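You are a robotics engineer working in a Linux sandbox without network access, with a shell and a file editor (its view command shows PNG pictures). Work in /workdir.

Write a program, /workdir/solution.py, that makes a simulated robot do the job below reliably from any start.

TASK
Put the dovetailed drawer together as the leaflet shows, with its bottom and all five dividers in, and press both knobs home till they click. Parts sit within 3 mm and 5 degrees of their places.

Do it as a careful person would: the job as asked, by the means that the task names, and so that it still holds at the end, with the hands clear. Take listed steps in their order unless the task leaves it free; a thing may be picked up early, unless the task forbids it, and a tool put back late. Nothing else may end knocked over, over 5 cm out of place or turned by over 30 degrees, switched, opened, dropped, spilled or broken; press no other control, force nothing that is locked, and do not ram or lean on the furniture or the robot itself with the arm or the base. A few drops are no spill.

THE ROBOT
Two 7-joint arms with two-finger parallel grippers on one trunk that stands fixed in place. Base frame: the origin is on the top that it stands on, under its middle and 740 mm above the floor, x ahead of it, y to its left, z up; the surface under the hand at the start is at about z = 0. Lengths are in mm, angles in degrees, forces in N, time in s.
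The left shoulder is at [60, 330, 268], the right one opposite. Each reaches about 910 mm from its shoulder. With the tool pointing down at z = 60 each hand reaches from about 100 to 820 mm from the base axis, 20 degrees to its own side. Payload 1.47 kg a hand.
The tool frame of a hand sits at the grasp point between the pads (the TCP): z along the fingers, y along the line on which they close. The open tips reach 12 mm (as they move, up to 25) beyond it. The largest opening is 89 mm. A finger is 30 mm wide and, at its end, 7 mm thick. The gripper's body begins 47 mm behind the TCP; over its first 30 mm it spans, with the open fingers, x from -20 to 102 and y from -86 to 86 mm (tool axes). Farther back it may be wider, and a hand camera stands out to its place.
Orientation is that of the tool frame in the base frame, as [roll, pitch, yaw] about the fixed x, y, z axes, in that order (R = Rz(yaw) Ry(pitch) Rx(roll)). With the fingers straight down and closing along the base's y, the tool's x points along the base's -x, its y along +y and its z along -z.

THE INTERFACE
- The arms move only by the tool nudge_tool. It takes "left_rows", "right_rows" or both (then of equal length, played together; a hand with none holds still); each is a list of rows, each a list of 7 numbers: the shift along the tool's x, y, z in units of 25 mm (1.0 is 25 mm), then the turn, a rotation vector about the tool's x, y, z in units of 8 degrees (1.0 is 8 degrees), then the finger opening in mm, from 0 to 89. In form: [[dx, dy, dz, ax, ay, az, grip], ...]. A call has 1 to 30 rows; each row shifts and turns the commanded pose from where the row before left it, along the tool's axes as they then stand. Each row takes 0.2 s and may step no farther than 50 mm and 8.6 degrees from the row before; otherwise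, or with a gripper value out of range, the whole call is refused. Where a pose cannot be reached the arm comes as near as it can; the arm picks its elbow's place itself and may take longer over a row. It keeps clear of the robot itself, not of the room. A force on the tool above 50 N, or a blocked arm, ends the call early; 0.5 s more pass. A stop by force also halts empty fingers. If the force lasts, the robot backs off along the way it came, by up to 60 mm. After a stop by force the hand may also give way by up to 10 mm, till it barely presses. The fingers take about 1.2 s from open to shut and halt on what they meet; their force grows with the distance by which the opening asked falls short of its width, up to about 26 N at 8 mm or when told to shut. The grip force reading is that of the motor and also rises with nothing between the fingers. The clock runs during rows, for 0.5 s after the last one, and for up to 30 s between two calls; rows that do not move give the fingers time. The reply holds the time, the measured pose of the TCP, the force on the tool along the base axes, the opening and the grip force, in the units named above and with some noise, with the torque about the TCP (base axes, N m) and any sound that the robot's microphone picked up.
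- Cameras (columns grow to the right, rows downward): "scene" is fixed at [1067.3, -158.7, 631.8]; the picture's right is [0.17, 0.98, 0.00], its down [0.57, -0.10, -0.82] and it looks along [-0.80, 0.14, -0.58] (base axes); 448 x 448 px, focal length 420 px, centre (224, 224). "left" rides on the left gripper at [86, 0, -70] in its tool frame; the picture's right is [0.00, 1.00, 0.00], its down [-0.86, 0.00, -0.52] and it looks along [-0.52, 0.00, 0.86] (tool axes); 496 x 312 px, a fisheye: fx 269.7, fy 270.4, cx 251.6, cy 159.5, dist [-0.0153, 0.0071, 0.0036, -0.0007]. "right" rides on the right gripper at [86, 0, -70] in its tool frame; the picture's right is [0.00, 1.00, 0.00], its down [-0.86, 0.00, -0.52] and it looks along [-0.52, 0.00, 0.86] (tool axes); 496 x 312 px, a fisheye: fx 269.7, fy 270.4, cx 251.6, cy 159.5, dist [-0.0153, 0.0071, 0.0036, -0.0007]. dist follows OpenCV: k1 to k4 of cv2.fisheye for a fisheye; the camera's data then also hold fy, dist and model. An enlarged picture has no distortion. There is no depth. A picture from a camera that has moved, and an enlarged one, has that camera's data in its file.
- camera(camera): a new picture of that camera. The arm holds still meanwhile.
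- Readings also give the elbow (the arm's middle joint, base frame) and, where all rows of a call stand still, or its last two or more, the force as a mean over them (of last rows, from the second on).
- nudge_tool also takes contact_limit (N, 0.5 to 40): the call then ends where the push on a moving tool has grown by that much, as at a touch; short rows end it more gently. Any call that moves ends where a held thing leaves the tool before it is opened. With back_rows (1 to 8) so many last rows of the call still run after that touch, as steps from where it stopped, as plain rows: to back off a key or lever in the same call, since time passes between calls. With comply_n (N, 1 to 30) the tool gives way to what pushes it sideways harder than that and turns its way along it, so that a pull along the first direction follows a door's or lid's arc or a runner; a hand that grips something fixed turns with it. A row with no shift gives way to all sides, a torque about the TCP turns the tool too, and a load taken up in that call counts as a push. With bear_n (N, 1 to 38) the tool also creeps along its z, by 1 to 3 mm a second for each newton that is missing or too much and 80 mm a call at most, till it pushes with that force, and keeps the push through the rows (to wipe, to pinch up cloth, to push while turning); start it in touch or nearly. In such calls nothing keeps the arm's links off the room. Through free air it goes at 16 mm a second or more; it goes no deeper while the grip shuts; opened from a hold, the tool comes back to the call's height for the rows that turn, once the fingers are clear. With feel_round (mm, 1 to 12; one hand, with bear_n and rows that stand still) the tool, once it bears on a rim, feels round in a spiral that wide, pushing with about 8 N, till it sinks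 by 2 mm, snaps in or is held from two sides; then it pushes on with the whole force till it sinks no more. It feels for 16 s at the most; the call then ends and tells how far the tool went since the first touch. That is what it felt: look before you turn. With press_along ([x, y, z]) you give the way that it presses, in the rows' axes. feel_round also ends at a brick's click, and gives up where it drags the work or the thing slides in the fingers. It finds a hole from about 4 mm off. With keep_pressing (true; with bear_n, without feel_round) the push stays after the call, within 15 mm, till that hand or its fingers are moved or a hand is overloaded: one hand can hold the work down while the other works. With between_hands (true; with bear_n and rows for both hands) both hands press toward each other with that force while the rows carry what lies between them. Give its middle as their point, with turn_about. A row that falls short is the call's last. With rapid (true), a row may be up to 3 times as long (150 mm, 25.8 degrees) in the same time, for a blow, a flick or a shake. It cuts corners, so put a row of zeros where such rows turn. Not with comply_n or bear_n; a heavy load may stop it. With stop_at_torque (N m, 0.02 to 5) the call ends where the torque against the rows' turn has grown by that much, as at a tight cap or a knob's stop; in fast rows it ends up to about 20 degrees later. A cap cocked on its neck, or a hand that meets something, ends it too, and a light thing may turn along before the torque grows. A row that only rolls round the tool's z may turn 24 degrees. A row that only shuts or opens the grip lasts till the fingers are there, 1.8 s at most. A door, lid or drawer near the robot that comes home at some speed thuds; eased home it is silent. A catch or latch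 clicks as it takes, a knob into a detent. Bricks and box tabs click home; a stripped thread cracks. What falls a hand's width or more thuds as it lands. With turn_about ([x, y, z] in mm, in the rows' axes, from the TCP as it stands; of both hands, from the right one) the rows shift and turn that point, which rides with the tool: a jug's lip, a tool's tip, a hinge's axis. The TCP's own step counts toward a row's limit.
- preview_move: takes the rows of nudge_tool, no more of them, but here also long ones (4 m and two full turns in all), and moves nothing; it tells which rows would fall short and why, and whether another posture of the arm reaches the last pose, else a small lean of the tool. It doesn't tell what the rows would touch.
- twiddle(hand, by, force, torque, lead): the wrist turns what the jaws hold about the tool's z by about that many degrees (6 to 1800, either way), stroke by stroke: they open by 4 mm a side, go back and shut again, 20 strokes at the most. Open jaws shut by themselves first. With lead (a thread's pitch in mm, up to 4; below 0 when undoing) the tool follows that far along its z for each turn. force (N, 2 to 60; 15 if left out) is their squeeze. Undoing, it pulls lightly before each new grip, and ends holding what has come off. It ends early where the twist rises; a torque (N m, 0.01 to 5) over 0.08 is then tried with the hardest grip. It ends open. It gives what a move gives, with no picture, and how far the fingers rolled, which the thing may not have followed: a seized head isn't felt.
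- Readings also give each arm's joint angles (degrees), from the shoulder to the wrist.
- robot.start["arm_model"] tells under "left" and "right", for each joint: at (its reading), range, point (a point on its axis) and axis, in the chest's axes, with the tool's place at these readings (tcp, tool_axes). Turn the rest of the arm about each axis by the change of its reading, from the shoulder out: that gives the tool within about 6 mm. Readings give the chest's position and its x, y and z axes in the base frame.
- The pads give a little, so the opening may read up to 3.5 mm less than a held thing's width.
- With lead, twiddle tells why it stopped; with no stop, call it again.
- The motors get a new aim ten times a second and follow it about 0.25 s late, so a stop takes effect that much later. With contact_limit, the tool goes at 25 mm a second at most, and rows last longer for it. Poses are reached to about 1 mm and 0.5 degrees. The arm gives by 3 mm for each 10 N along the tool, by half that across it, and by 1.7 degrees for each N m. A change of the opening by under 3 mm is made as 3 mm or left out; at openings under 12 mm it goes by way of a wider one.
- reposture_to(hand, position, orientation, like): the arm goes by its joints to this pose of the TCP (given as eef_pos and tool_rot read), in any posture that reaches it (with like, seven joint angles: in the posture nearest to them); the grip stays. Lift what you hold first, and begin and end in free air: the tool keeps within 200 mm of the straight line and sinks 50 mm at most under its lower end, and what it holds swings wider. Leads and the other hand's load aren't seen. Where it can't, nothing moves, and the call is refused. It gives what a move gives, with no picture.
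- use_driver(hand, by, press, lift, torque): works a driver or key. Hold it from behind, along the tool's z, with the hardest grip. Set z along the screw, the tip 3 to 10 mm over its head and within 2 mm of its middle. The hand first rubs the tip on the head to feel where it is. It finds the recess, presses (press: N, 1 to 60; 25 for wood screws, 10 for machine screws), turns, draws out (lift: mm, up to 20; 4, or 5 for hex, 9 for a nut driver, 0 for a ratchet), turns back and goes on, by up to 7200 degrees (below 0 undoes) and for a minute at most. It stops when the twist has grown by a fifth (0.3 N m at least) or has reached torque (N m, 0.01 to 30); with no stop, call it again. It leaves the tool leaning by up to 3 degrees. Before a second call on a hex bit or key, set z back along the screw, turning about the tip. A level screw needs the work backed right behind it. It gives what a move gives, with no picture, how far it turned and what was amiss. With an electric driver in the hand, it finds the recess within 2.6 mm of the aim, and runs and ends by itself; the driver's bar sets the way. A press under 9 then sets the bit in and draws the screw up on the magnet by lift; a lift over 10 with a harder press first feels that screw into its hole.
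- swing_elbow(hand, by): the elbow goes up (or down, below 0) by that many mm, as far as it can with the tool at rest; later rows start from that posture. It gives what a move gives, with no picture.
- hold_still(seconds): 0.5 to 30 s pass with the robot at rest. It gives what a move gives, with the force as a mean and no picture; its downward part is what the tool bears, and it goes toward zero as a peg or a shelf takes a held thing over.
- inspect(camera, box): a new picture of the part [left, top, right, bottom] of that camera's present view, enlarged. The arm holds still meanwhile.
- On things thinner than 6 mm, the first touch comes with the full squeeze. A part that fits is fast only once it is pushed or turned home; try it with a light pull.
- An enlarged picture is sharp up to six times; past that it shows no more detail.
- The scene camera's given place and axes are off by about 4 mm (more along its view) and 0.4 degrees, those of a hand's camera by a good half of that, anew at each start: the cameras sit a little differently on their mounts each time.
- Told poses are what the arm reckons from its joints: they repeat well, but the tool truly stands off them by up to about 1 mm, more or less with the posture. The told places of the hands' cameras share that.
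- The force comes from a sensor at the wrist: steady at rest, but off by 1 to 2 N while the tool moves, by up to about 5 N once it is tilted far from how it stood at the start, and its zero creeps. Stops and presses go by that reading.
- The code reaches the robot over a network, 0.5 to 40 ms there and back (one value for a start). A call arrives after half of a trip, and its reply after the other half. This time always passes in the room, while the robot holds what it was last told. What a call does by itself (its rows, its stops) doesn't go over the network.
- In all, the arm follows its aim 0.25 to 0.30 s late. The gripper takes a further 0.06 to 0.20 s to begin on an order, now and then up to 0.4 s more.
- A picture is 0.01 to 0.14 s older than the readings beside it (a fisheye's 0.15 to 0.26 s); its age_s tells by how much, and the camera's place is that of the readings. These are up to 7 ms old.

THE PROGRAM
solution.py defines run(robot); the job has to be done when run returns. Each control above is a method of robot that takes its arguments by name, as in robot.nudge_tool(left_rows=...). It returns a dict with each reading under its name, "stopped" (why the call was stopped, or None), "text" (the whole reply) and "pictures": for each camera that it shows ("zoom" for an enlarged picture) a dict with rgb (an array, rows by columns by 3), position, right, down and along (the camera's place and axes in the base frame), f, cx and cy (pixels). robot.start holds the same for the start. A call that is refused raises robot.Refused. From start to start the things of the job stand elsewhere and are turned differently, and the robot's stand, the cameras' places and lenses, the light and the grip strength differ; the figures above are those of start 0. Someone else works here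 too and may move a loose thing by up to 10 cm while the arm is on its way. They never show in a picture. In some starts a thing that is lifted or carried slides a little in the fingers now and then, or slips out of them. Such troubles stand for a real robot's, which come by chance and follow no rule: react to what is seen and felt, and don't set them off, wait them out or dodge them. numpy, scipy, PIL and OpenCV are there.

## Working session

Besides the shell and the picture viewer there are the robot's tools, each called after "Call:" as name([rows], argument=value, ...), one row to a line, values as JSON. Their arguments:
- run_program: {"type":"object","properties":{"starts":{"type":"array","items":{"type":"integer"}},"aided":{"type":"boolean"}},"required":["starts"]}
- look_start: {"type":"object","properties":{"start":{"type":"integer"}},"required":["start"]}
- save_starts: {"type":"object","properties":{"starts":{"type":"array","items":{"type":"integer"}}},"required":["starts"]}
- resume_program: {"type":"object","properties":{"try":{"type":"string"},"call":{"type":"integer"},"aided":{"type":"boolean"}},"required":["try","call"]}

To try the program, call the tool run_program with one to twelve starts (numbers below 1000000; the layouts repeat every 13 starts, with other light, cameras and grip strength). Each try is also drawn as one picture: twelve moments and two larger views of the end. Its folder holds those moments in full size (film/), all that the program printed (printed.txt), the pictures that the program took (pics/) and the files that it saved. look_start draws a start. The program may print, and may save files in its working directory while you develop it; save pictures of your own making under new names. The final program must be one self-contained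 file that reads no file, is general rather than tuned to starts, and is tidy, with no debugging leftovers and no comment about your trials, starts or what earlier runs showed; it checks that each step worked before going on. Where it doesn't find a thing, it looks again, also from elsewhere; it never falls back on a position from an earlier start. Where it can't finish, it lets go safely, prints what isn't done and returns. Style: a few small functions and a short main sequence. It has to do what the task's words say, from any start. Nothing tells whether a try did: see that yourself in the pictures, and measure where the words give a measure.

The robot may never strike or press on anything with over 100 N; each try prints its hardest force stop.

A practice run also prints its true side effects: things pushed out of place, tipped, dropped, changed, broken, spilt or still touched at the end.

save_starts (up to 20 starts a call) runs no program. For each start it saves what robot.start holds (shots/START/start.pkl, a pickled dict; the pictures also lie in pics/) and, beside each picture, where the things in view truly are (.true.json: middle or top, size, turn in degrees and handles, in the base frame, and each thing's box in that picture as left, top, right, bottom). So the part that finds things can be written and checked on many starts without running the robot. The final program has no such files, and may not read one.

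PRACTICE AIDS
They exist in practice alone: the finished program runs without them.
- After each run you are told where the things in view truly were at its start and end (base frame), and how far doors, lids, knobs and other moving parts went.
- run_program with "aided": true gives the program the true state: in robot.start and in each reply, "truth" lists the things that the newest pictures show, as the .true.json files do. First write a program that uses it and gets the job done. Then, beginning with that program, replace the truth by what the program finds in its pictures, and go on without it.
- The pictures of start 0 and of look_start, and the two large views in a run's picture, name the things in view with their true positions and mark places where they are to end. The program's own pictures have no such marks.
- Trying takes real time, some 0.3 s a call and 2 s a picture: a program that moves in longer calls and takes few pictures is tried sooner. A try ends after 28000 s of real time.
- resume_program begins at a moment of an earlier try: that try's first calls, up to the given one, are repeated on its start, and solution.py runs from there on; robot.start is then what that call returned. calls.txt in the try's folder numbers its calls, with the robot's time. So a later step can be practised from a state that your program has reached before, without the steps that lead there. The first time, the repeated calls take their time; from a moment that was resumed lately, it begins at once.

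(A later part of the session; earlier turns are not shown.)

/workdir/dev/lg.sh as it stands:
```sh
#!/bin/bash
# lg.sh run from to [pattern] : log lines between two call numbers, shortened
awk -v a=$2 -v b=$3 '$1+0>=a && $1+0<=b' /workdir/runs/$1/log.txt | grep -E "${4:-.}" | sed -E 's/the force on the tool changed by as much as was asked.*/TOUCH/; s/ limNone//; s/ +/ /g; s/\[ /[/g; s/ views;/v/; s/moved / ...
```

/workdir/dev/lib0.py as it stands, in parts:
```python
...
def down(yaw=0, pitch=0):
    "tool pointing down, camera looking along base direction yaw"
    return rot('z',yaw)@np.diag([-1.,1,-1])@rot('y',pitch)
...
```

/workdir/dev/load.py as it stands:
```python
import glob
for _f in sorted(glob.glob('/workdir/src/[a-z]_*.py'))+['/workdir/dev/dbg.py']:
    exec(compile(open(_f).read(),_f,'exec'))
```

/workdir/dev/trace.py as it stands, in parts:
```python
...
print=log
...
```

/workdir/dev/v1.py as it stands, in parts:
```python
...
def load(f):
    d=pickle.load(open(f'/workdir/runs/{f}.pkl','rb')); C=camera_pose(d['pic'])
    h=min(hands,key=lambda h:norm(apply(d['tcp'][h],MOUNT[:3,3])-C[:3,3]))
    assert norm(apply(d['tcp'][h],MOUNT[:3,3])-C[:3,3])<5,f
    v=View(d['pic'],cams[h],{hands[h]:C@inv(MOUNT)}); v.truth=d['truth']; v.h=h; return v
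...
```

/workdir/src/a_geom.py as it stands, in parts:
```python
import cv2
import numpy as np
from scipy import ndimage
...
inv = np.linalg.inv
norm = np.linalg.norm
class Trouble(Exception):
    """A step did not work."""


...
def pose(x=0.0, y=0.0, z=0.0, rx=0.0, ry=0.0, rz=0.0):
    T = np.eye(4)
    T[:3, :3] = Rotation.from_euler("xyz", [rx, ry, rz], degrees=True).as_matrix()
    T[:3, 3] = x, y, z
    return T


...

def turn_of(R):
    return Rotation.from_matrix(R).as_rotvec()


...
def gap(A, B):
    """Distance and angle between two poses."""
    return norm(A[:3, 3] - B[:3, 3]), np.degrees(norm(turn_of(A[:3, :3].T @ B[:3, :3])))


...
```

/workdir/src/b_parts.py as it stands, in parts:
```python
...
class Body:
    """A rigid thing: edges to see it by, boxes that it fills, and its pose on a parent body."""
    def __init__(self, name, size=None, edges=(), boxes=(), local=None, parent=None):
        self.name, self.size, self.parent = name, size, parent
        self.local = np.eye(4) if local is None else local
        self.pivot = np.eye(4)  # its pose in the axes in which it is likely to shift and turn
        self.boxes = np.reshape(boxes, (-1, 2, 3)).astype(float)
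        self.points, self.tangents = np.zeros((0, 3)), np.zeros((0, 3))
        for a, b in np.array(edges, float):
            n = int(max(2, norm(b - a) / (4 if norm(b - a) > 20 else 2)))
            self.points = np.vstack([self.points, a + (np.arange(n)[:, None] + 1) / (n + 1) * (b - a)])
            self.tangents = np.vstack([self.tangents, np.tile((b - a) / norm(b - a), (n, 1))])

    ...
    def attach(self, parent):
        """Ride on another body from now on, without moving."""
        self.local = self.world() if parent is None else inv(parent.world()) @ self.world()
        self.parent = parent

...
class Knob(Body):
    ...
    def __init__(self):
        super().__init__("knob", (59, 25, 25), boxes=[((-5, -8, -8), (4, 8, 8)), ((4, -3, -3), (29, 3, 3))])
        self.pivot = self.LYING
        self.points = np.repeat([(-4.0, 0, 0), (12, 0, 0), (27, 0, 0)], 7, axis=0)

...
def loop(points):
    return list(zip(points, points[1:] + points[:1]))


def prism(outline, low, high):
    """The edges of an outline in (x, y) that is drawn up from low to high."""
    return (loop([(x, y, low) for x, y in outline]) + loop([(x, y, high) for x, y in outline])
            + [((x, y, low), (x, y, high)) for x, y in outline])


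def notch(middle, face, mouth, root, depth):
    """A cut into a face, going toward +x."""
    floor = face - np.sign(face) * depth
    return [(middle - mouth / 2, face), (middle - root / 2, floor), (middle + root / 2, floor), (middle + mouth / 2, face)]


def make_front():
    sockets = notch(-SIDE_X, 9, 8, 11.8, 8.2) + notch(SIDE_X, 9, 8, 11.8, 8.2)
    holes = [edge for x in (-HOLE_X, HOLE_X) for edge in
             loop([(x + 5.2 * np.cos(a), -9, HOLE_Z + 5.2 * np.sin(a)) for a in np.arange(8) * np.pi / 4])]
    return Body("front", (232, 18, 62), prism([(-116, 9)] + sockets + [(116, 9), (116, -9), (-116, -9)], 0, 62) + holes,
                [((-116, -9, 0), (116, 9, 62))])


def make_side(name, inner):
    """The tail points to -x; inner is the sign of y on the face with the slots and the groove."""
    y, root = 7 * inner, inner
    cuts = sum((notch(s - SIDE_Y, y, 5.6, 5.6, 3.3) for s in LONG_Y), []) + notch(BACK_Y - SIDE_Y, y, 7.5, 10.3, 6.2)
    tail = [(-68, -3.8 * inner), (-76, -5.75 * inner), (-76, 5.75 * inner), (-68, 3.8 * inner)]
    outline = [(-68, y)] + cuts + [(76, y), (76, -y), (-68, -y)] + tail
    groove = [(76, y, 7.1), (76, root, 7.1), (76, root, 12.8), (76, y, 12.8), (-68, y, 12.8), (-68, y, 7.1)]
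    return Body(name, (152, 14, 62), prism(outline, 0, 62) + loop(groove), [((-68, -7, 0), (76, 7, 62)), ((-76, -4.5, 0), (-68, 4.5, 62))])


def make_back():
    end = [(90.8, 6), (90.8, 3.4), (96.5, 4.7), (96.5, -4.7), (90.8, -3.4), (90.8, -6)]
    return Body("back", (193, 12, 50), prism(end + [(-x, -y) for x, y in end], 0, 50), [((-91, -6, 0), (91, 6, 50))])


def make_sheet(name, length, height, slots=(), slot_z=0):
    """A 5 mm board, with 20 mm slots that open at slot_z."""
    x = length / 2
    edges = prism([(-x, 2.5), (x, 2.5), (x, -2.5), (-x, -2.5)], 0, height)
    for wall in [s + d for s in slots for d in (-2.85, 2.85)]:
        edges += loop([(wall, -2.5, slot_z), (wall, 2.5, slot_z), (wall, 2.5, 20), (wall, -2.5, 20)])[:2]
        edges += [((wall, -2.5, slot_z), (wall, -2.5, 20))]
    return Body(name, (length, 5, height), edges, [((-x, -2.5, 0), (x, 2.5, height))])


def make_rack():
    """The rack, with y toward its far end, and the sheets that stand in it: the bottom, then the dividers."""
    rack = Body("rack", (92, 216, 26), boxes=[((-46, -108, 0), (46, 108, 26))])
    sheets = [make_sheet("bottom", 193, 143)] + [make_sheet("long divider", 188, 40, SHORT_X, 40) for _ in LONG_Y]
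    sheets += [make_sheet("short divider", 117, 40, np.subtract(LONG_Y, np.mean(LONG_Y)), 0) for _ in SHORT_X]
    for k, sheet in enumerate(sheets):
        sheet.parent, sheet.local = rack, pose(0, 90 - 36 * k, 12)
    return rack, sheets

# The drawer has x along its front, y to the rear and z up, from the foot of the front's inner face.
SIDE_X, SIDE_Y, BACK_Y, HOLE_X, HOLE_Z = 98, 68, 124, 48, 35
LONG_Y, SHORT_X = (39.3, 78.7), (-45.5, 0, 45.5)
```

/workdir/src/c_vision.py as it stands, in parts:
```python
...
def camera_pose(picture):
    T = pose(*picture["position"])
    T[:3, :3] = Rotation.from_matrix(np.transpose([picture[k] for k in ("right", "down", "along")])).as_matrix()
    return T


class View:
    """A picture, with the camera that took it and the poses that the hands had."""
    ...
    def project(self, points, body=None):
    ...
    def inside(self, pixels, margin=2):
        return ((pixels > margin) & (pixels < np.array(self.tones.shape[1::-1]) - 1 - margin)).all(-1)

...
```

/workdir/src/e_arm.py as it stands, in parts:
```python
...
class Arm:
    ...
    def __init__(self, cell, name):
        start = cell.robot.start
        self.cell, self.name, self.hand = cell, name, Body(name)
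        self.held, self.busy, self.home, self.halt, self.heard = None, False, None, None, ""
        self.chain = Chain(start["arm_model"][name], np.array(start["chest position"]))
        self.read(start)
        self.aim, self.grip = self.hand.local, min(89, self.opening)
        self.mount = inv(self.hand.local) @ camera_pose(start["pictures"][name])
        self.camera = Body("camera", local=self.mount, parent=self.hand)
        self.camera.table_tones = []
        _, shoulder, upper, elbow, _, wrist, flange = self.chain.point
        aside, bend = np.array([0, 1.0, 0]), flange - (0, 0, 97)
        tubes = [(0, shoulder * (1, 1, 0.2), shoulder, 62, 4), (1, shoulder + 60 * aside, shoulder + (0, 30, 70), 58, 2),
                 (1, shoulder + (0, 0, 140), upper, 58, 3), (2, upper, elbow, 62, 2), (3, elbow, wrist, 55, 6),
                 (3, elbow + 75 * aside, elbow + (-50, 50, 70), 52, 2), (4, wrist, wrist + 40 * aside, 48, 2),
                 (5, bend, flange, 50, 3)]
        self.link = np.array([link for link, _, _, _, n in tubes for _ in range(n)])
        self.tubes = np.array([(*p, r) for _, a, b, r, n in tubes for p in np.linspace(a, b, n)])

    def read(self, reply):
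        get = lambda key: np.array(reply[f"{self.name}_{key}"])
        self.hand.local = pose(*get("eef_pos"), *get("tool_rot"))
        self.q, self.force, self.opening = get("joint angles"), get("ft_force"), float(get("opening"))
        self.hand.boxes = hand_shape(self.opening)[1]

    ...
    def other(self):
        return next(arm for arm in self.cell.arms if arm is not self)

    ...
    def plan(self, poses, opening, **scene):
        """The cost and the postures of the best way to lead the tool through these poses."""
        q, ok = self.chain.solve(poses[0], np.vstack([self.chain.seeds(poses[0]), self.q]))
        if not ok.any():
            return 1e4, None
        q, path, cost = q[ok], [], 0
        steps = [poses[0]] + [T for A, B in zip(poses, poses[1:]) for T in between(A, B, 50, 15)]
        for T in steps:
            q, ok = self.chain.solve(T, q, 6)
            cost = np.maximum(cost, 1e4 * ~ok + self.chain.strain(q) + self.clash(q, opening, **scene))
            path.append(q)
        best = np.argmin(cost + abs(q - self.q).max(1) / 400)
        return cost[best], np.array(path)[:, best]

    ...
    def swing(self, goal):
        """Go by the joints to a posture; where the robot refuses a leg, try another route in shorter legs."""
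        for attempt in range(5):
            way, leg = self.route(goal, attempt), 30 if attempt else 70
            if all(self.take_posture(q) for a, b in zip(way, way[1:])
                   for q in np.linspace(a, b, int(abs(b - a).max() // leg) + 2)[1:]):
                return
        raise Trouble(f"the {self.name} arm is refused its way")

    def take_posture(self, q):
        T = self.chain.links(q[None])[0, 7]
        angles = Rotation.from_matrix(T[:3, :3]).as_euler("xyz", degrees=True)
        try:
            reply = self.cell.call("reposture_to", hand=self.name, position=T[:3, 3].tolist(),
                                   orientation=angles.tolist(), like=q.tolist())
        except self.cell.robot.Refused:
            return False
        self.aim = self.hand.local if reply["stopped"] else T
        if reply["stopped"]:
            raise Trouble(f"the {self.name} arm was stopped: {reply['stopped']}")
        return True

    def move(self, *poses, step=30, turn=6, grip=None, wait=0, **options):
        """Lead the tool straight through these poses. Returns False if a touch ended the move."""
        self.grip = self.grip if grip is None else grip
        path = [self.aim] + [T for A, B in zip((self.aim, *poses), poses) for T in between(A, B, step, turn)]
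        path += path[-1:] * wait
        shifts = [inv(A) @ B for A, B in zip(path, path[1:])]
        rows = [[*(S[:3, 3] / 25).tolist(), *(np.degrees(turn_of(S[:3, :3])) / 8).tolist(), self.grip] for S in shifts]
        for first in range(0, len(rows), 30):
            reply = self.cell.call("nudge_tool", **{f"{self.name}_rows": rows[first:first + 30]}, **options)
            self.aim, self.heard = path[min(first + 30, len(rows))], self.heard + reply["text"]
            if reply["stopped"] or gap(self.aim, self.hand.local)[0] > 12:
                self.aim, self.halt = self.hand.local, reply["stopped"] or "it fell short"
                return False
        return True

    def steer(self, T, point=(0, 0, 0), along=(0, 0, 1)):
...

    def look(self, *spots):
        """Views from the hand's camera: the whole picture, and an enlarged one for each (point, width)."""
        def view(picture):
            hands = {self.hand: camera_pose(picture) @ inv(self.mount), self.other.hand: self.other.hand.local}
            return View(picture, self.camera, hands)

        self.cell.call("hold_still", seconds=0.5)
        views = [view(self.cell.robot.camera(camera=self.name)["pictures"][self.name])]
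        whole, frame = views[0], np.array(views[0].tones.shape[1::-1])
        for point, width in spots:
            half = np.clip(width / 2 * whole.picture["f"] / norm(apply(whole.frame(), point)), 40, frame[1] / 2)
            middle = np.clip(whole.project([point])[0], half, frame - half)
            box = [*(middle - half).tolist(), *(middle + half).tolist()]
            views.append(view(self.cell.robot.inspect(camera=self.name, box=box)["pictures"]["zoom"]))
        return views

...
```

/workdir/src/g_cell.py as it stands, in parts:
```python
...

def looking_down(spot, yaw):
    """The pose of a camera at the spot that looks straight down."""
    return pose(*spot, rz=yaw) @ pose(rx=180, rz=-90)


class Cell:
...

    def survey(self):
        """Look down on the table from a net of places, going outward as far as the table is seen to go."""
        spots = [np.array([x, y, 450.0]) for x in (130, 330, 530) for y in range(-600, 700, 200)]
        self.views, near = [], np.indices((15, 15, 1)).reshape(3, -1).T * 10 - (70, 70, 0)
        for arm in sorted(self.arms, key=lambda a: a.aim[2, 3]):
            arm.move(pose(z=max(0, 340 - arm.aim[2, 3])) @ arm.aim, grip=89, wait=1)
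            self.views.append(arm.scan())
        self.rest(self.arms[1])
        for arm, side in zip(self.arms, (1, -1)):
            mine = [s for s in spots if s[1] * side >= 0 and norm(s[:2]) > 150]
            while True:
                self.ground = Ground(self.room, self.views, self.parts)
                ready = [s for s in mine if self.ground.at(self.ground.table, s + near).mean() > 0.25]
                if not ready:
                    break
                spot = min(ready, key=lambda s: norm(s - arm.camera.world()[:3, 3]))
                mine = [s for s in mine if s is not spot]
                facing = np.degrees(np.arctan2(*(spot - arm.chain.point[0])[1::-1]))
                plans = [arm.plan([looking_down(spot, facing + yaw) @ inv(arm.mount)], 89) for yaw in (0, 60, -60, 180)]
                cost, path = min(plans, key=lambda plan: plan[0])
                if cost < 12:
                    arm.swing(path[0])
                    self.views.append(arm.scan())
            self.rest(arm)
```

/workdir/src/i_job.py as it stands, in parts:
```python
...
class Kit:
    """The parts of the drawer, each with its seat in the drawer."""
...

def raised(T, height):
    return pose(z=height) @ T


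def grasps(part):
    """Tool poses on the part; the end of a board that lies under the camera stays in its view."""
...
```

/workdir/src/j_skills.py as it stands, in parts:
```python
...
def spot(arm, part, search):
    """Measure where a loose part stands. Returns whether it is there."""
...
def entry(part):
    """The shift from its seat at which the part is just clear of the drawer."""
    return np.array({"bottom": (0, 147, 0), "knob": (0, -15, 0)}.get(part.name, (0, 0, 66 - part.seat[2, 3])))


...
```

View /workdir/runs/022_start27/film.png

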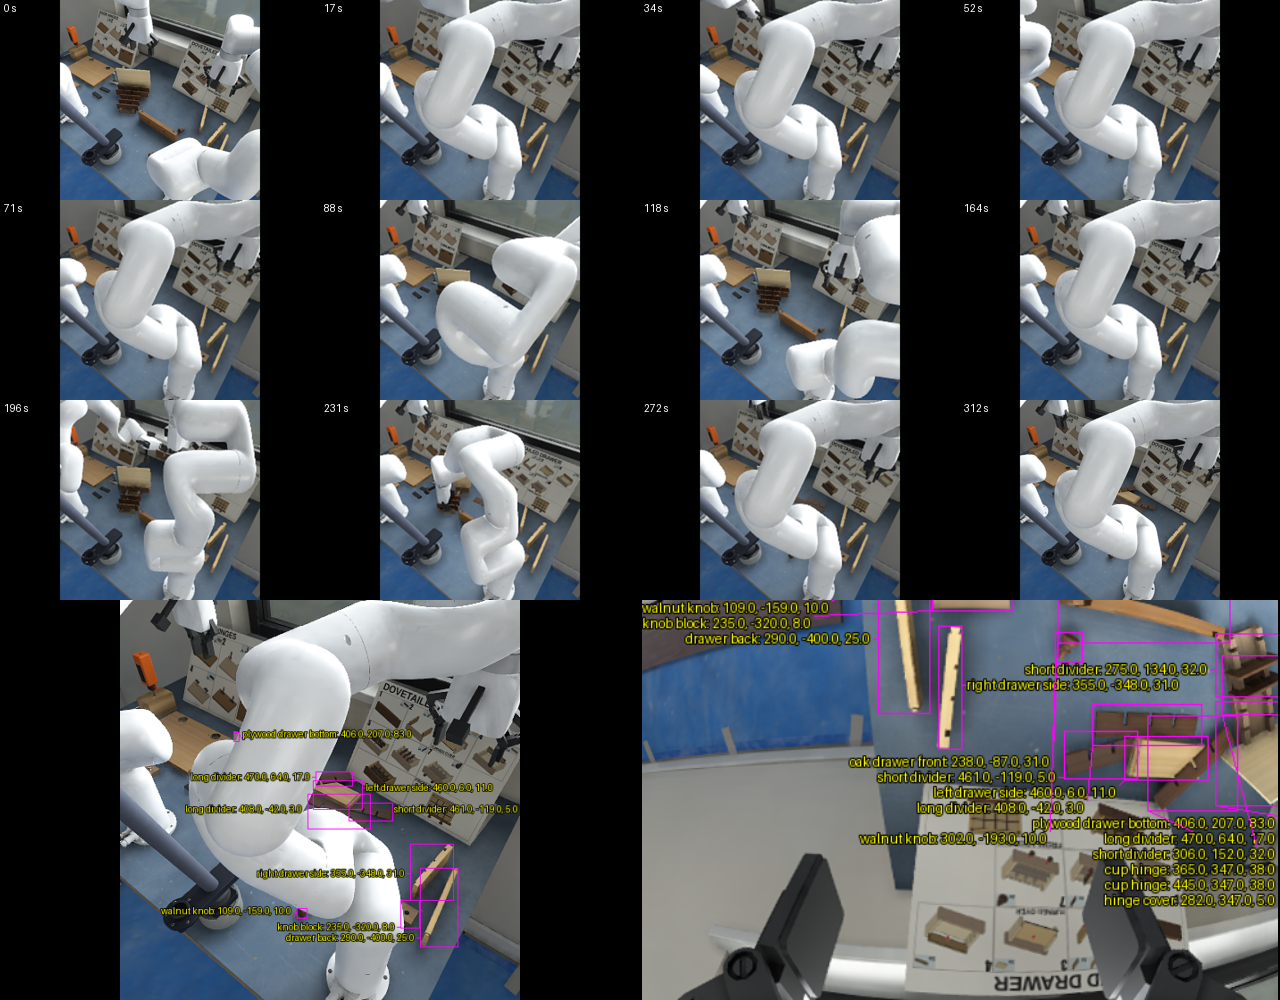

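```bash
cd /workdir && W=200 dev/lg.sh 022_start27 116 240 "repos|heard|peek" | sed -E 's/ M \[[^]]*\]//' | head -60
```

```text
117 185s repos r n0 pos [379.2 108. 243.2] rot [179.2 -0.7 49.2] F [-0.7 -0.1 -0.6] o 4.8 
118 187s repos r n0 pos [410.8 24.3 289.8] rot [179.9 -0.7 -20.2] F [-0.2 0.2 -0.6] o 4.8 
119 189s repos r n0 pos [419.8 -59.9 330.1] rot [179.9 -0.1 -90. ] F [-0.2 0.1 -1.3] o 4.8 
120 190s peek 0.37311917010108264
121 191s repos l n0 pos [384.4 180.9 354.8] rot [-118.6 10.5 159.1] F [0.3 0.3 -0.5] o 88.8 
122 193s repos l n0 pos [439.8 91.7 293.4] rot [-75.1 8.9 177.6] F [0.6 0.2 -0.4] o 88.8 
125 194s peek 0.16317012763706146
126 196s repos l n0 pos [448.4 67.6 314.5] rot [-55.4 62.8 -175.7] F [0.7 0.1 -0.6] o 88.8 
127 198s repos l n0 pos [448.8 64.9 315.4] rot [68.2 55. -66.2] F [0.3 -0.3 -0.7] o 88.8 
128 199s repos l n0 pos [451.3 81.7 298.3] rot [82.5 4.4 -65.5] F [0.5 -0.7 -0.7] o 88.8 
131 200s peek 0.17462552200603013
132 202s repos l n0 pos [480.6 101.7 324. ] rot [109.3 40.8 -29.2] F [0.4 -0.2 -0.6] o 88.8 
133 204s repos l n0 pos [467.2 88.7 332.6] rot [144.3 60.1 28.2] F [0.4 0. -0.6] o 88.8 
134 205s repos l n0 pos [420.1 97.8 339.9] rot [-179.8 58.9 90.3] F [0.2 0.3 -0.3] o 88.8 
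138 208s repos l n0 pos [402.5 211.6 381.6] rot [-163.3 30.2 131. ] F [0.2 0.1 0. ] o 88.8 
139 209s repos l n0 pos [349.9 329.8 400.8] rot [-179.9 0.1 180. ] F [0.4 0.1 0. ] o 88.8 
140 210s nudge r n1 pos [420.2 -59.9 329.8] rot [179.9 -0.1 -89.8] F [-0.2 -0.1 -0.9] o 16.8 {'heard': 'thud'} ['heard: thud']
141 212s repos r n0 pos [405.6 -235.9 396.5] rot [177.9 3.6 -134.5] F [-0.3 0.2 -0.9] o 16.8 
142 213s repos r n0 pos [349.8 -329.8 400.1] rot [179.8 0. 179.8] F [-0.2 -0.3 -0.2] o 16.8 
144 217s repos r n0 pos [400.1 -222.7 369.6] rot [-178.2 3.7 -80.7] F [-0.4 -0.6 -0.6] o 22.8 
145 219s repos r n0 pos [383.2 -49. 294.8] rot [-176.1 0.1 18.1] F [-0.6 0. -0.3] o 22.8 
146 221s repos r n0 pos [241.3 116.2 189.6] rot [-180. 0.2 119.2] F [-0.4 -0.5 -0.7] o 22.8 
168 239s repos r n0 pos [318.4 71.9 235.9] rot [179.7 0. 49.3] F [-0.5 -0.1 -0.1] o 4.8 
169 241s repos r n0 pos [378.5 11.3 283.2] rot [179.9 -0.3 -20.5] F [-0.2 0.2 -0.6] o 4.8 
170 243s repos r n0 pos [420.5 -60.2 329.4] rot [179.9 -0.2 -89.8] F [-0.1 -0.2 -0.5] o 4.8 
171 244s peek 0.44199734508532035
172 246s repos l n0 pos [388.2 149.8 368.2] rot [-116.1 13.3 158.2] F [0.1 0.2 -0.3] o 88.8 
173 247s repos l n0 pos [439.6 36.9 291.9] rot [-74.9 8.8 177.7] F [0.5 0. -0.8] o 88.8 
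176 248s peek 0.2060831593907252
177 250s repos l n0 pos [452.1 9.6 319.9] rot [-52.2 63.1 -172. ] F [0.8 0. -1.1] o 88.8 
178 252s repos l n0 pos [452.5 7.6 319.7] rot [66.8 53.9 -66.5] F [0.6 -0.5 -0.5] o 88.8 
179 253s repos l n0 pos [451.6 27.8 298.1] rot [82.4 4.4 -65.6] F [0.5 -0.3 -0.8] o 88.8 
182 254s peek 0.19615911393649846
183 256s repos l n0 pos [490.1 39.9 328.8] rot [107.7 40.1 -29.4] F [0.1 -0.1 -0.6] o 88.8 
184 257s repos l n0 pos [473.9 26.4 336.2] rot [141. 60.6 25.8] F [0.5 0. -0.4] o 88.8 
185 259s repos l n0 pos [419.9 43.9 339.3] rot [-179.8 59.2 90.5] F [0.2 0. -0.4] o 88.8 
189 261s repos l n0 pos [412.1 181.9 386.5] rot [-163.9 32.3 129.3] F [0.1 0.2 -0.3] o 88.8 
190 263s repos l n0 pos [350.1 330.2 400.2] rot [-179.8 0.2 180. ] F [0.2 0.1 -0.2] o 88.8 
191 264s nudge r n1 pos [420. -60. 329.6] rot [-180. -0.1 -89.9] F [-0.3 -0.2 -0.3] o 16.8 {'heard': 'thud'} ['heard: thud']
192 266s repos r n0 pos [404.8 -237.1 399.8] rot [177.7 4.2 -134.5] F [-0.2 0. -0.2] o 16.8 
193 267s repos r n0 pos [349.9 -330.3 399.4] rot [179.9 -0.1 179.8] F [-0.6 0. -0.6] o 16.8 
195 272s repos l n0 pos [432.9 261.3 437.2] rot [177.9 6.2 90.7] F [0.1 0.1 -0.2] o 32.0 
196 274s repos l n0 pos [511.2 135. 413.5] rot [170.7 1.9 5.7] F [0.3 0.3 -0.1] o 32.0 
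197 276s repos l n0 pos [522.5 -54.9 326.4] rot [175.1 -5.8 -77.7] F [0.3 0. 0.1] o 32.0 
198 278s repos l n0 pos [412.5 -253.4 195.9] rot [180. -0.1 -163.5] F [0. -0.2 0.4] o 32.0 
215 293s repos l n0 pos [419.8 60.2 330.1] rot [179.9 0. -89.8] F [0.1 -0.1 -0.5] o 14.0 
216 295s peek 0.4212301402728451
217 296s repos r n0 pos [382.6 -160.9 360.9] rot [114.2 13.2 -156.1] F [-0.2 0.3 -0.3] o 88.8 
218 298s repos r n0 pos [437.5 -57. 282. ] rot [71.1 10.8 -178.3] F [-0.3 0.1 -0.6] o 88.8 
221 299s peek 105.67499346130825
221 299s peek 0.19129951218562014
222 301s repos r n0 pos [419.8 -62.3 332. ] rot [-179.7 58.8 -89.7] F [-0.8 0. -0.6] o 88.8 
226 303s repos r n0 pos [409.1 -191.9 382.7] rot [163.6 31.9 -129.4] F [-0.9 -0.5 -0.3] o 88.8 
227 305s repos r n0 pos [349.8 -329.7 400.7] rot [179.9 0.1 179.7] F [0.4 -0.2 -0.4] o 88.8 
228 306s nudge l n1 pos [420. 60.1 330. ] rot [180. 0. -90.] F [0.3 -0.1 -0.1] o 26.0 {'heard': 'thud'} ['heard: thud']
229 308s repos l n0 pos [419.8 187. 382.7] rot [175.5 -0.3 -0.1] F [0.1 0.2 0. ] o 26.4 
230 310s repos l n0 pos [385.3 275.9 409.1] rot [178. 3.7 89.2] F [0.1 -0.3 0. ] o 26.4 
231 312s repos l n0 pos [350.5 330.1 399.9] rot [-179.9 -0.1 180. ] F [0.2 0.1 0.1] o 26.4 
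```

```bash
cd /workdir && cp -r src /tmp/src_v2 && python3 - <<'E'
import re
def sub(f,a,b,n=1):
    s=open(f).read(); assert s.count(a)>=1,(f,a); open(f,'w').write(s.replace(a,b) if n==0 else s.replace(a,b,n))
# ---- geometry
sub('src/a_geom.py','''    """A step did not work."""
''','''    """A step did not work."""
''')
sub('src/a_geom.py','''def turn_of(R):''','''def raised(T, height):
    return pose(z=height) @ T


def turn_of(R):''')
sub('src/i_job.py','''def raised(T, height):
    return pose(z=height) @ T


''','')
# ---- parts
f='src/b_parts.py'
sub(f,'''        self.pivot = np.eye(4)  # its pose in the axes in which it is likely to shift and turn
''','''        self.pivot = np.eye(4)  # its pose in the axes in which it is likely to shift and turn
        self.middle = np.array([0, 0, size[2] / 2 if size else 0])
''')
sub(f,'''        for a, b in np.array(edges, float):
            n = int(max(2, norm(b - a) / (4 if norm(b - a) > 20 else 2)))
''','''        for a, b in np.array(edges, float):
            n = int(norm(b - a) / (5 if norm(b - a) > 20 else 1.7))
''')
sub(f,'''        self.pivot = self.LYING
''','''        self.pivot, self.middle = self.LYING, np.zeros(3)
''')
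sub(f,'''def prism(outline, low, high):
    """The edges of an outline in (x, y) that is drawn up from low to high."""
    return (loop([(x, y, low) for x, y in outline]) + loop([(x, y, high) for x, y in outline])
            + [((x, y, low), (x, y, high)) for x, y in outline])
''','''def loft(*levels):
    """The edges of a solid that passes through these (z, outline) levels."""
    rings = [[(x, y, z) for x, y in outline] for z, outline in levels]
    return [edge for ring in rings for edge in loop(ring)] + [edge for a, b in zip(rings, rings[1:]) for edge in zip(a, b)]


def oblong(x, y):
    return [(-x, y), (x, y), (x, -y), (-x, -y)]


def tail(shoulder, end, neck, width):
    return [(shoulder, -neck / 2), (end, -width / 2), (end, width / 2), (shoulder, neck / 2)]
''')
s=open(f).read()
a=s.index('def make_front'); b=s.index('# The drawer has x')
s=s[:a]+'''def make_front():
    sockets = notch(-SIDE_X, 9, 8, 11.8, 8.2) + notch(SIDE_X, 9, 8, 11.8, 8.2)
    outline = [(-116, 9)] + sockets + [(116, 9), (116, -9), (-116, -9)]
    holes = [edge for x in (-HOLE_X, HOLE_X) for edge in
             loop([(x + 5.4 * np.cos(a), -9, HOLE_Z + 5.4 * np.sin(a)) for a in np.arange(8) * np.pi / 4])]
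    return Body("front", (232, 18, 62), loft((0, outline), (62, outline)) + holes, [((-116, -9, 0), (116, 9, 62))])


def make_side(name, inner):
    """The tail points to -x; inner is the sign of y on the face with the slots and the groove."""
    y, root = 7 * inner, inner
    cuts = sum((notch(s - SIDE_Y, y, 5.6, 5.6, 3.3) for s in LONG_Y), []) + notch(BACK_Y - SIDE_Y, y, 7.5, 10.3, 6.2)
    outline, full = [(-68, y)] + cuts + [(76, y), (76, -y), (-68, -y)], tail(-68, -76, 7.6, 11.5)
    groove = [(76, y, 7.1), (76, root, 7.1), (76, root, 12.8), (76, y, 12.8), (-68, y, 12.8), (-68, y, 7.1)]
    edges = loft((0, outline), (62, outline)) + loop(groove) + loft((0, tail(-68, -74, 4.6, 7.6)), (8, full), (62, full))
    return Body(name, (152, 14, 62), edges, [((-68, -7, 0), (76, 7, 62)), ((-75.5, -4.5, 5), (-67, 4.5, 62))])


def make_back():
    edges = loft((0, oblong(89.5, 4.7)), (1.3, oblong(90.8, 6)), (48.7, oblong(90.8, 6)), (50, oblong(89.5, 4.7)))
    for s in (-1, 1):
        thin, full = tail(90.8 * s, 94.5 * s, 4, 5.6), tail(90.8 * s, 96.5 * s, 7, 9.8)
        edges += loft((0, thin), (5, full), (45, full), (50, thin))
    return Body("back", (193, 12, 50), edges, [((-90.8, -6, 1), (90.8, 6, 49)), ((-96.5, -4.3, 5), (96.5, 4.3, 45))])


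def make_sheet(name, length, height, slots=(), slot_z=0):
    """A 5 mm board with a bevelled lower edge, and 20 mm slots that open at slot_z."""
    x = length / 2
    edges = loft((0, oblong(x - 1.1, 1.4)), (1.1, oblong(x, 2.5)), (height, oblong(x, 2.5)))
    for wall in [s + d for s in slots for d in (-2.85, 2.85)]:
        edges += loop([(wall, -2.5, slot_z), (wall, 2.5, slot_z), (wall, 2.5, 20), (wall, -2.5, 20)])
    return Body(name, (length, 5, height), edges, [((-x, -2.5, 0.6), (x, 2.5, height))])


def make_rack():
    """The rack, with y toward its far end, and the sheets that stand in it: the bottom, bevel up, then the dividers."""
    rack = Body("rack", (92, 216, 26), boxes=[((-46, -108, 0), (46, 108, 26))])
    sheets = [make_sheet("bottom", 193, 143)] + [make_sheet("long divider", 188, 40, SHORT_X, 40) for _ in LONG_Y]
    sheets += [make_sheet("short divider", 117, 40, np.subtract(LONG_Y, np.mean(LONG_Y)), 0) for _ in SHORT_X]
    sheets[0].pivot = pose(z=143, rx=180)
    for k, sheet in enumerate(sheets):
        sheet.parent, sheet.local = rack, pose(0, 90 - 36 * k, 12) @ sheet.pivot
    return rack, sheets


'''+s[b:]
open(f,'w').write(s)
# ---- arm
f='src/e_arm.py'
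sub(f,'''        self.held, self.busy, self.home, self.halt, self.heard = None, False, None, None, ""
''','''        self.held, self.busy, self.home, self.heard, self.refused = None, False, None, "", []
''')
sub(f,'''        self.camera.table_tones = []
''','''        self.camera.table_tones = []
        self.witness = Body("witness", parent=self.camera)  # the camera as it stands for the other arm's reckoning
''')
sub(f,'''        best = np.argmin(cost + abs(q - self.q).max(1) / 400)
''','''        cost = cost + sum(60 * (abs(q - bad).max(1) < 25) for bad in self.refused)
        best = np.argmin(cost + abs(q - self.q).max(1) / 400)
''')
sub(f,'''        raise Trouble(f"the {self.name} arm is refused its way")
''','''        self.refused.append(goal)
        raise Trouble(f"the {self.name} arm is refused its way")
''')
sub(f,'''        for attempt in range(5):
            way, leg''','''        for attempt in range(4):
            way, leg''')
sub(f,'''        self.aim = self.hand.local if reply["stopped"] else T
        if reply["stopped"]:
''','''        self.aim = self.hand.local if reply["stopped"] else T
        self.check_hold()
        if reply["stopped"]:
''')
sub(f,'''            self.aim, self.heard = path[min(first + 30, len(rows))], self.heard + reply["text"]
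            if reply["stopped"] or gap(self.aim, self.hand.local)[0] > 12:
                self.aim, self.halt = self.hand.local, reply["stopped"] or "it fell short"
                return False
        return True
''','''            goal, self.heard = path[min(first + 30, len(rows))], self.heard + str(reply.get("heard", ""))
            stopped = reply["stopped"] or gap(goal, self.hand.local)[0] > 12
            self.aim = self.hand.local if stopped or "bear_n" in options else goal
            self.check_hold()
            if stopped:
                return False
        return True

    def check_hold(self):
        if self.held and self.opening < 1.5:
            part, self.held = self.held, None
            part.attach(None)
            raise Trouble(f"the {part.name} has slipped out of the {self.name} hand")
''')
sub(f,'''    def look(self, *spots):
        """Views from the hand's camera: the whole picture, and an enlarged one for each (point, width)."""
        def view(picture):
            hands = {self.hand: camera_pose(picture) @ inv(self.mount), self.other.hand: self.other.hand.local}
            return View(picture, self.camera, hands)
''','''    def look(self, *spots, camera=None):
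        """Views from the hand's camera: the whole picture, and an enlarged one for each (point, width) in it."""
        def view(picture):
            hands = {self.hand: camera_pose(picture) @ inv(self.mount), self.other.hand: self.other.hand.local}
            return View(picture, camera or self.camera, hands)
''')
sub(f,'''        for point, width in spots:
''','''        for point, width in (spot for spot in spots if whole.inside(whole.project([spot[0]]), -20)[0]):
''')
# ---- cell
f='src/g_cell.py'
sub(f,'''def looking_down(spot, yaw):
    """The pose of a camera at the spot that looks straight down."""
    return pose(*spot, rz=yaw) @ pose(rx=180, rz=-90)
''','''def looking(spot, yaw, dip=90):
    """The pose of an upright camera at the spot that looks along the yaw, so many degrees downward."""
    return pose(*spot, ry=dip - 90, rz=yaw) @ pose(rx=180, rz=-90)
''')
sub(f,'looking_down(spot','looking(spot')
sub(f,'''    def survey(self):''','''    def watch(self, arm, target, yaws):
        """Let the other hand's camera look on at a point where this arm is about to work, best along these yaws."""
        viewer, best = arm.other, (15, None)
        for off, dip, distance, roll in product((0, 25, -25, 50, -50), (30, 45), (270, 350), (180, 0)):
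            worth = abs(off) / 15 + (dip - 30) / 15 + (distance - 270) / 60
            for yaw in yaws if worth + 1 < best[0] else ():
                camera = looking(target, yaw + off, dip) @ pose(z=-distance, rz=roll) @ pose(rx=-8)
                cost, path = viewer.plan([camera @ inv(viewer.mount)], 0, margin=20)
                best = min(best, (cost + worth, path), key=lambda entry: entry[0])
        if best[1] is not None:
            viewer.busy, viewer.witness.local = True, np.eye(4)
            viewer.move(grip=0, wait=1)
            viewer.swing(best[1][0])

    def survey(self):''')
sub('src/a_geom.py','import cv2\n','from itertools import product\n\nimport cv2\n')
E
python3 - <<'E'
exec(open('/workdir/dev/load.py').read())
print(looking((0,0,0),0,30)); print(looking((0,0,0),0,90))
T=pose(rx=-8); print(inv(T)@[0,0,1,0])
k=Kit(); print([(p.name,len(p.points)) for p in k.parts])
E
```

```text
[[ 0.   -0.5   0.87  0.  ]
 [-1.   -0.   -0.    0.  ]
 [ 0.   -0.87 -0.5   0.  ]
 [ 0.    0.    0.    1.  ]]
[[ 0. -1. -0.  0.]
 [-1. -0. -0.  0.]
 [ 0.  0. -1.  0.]
 [ 0.  0.  0.  1.]]
[ 0.   -0.14  0.99  0.  ]
[('front', 470), ('left side', 554), ('right side', 554), ('back', 584), ('rack', 0), ('bottom', 354), ('long divider', 420), ('long divider', 420), ('short divider', 282), ('short divider', 282), ('short divider', 282), ('knob', 21), ('knob', 21)]
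```

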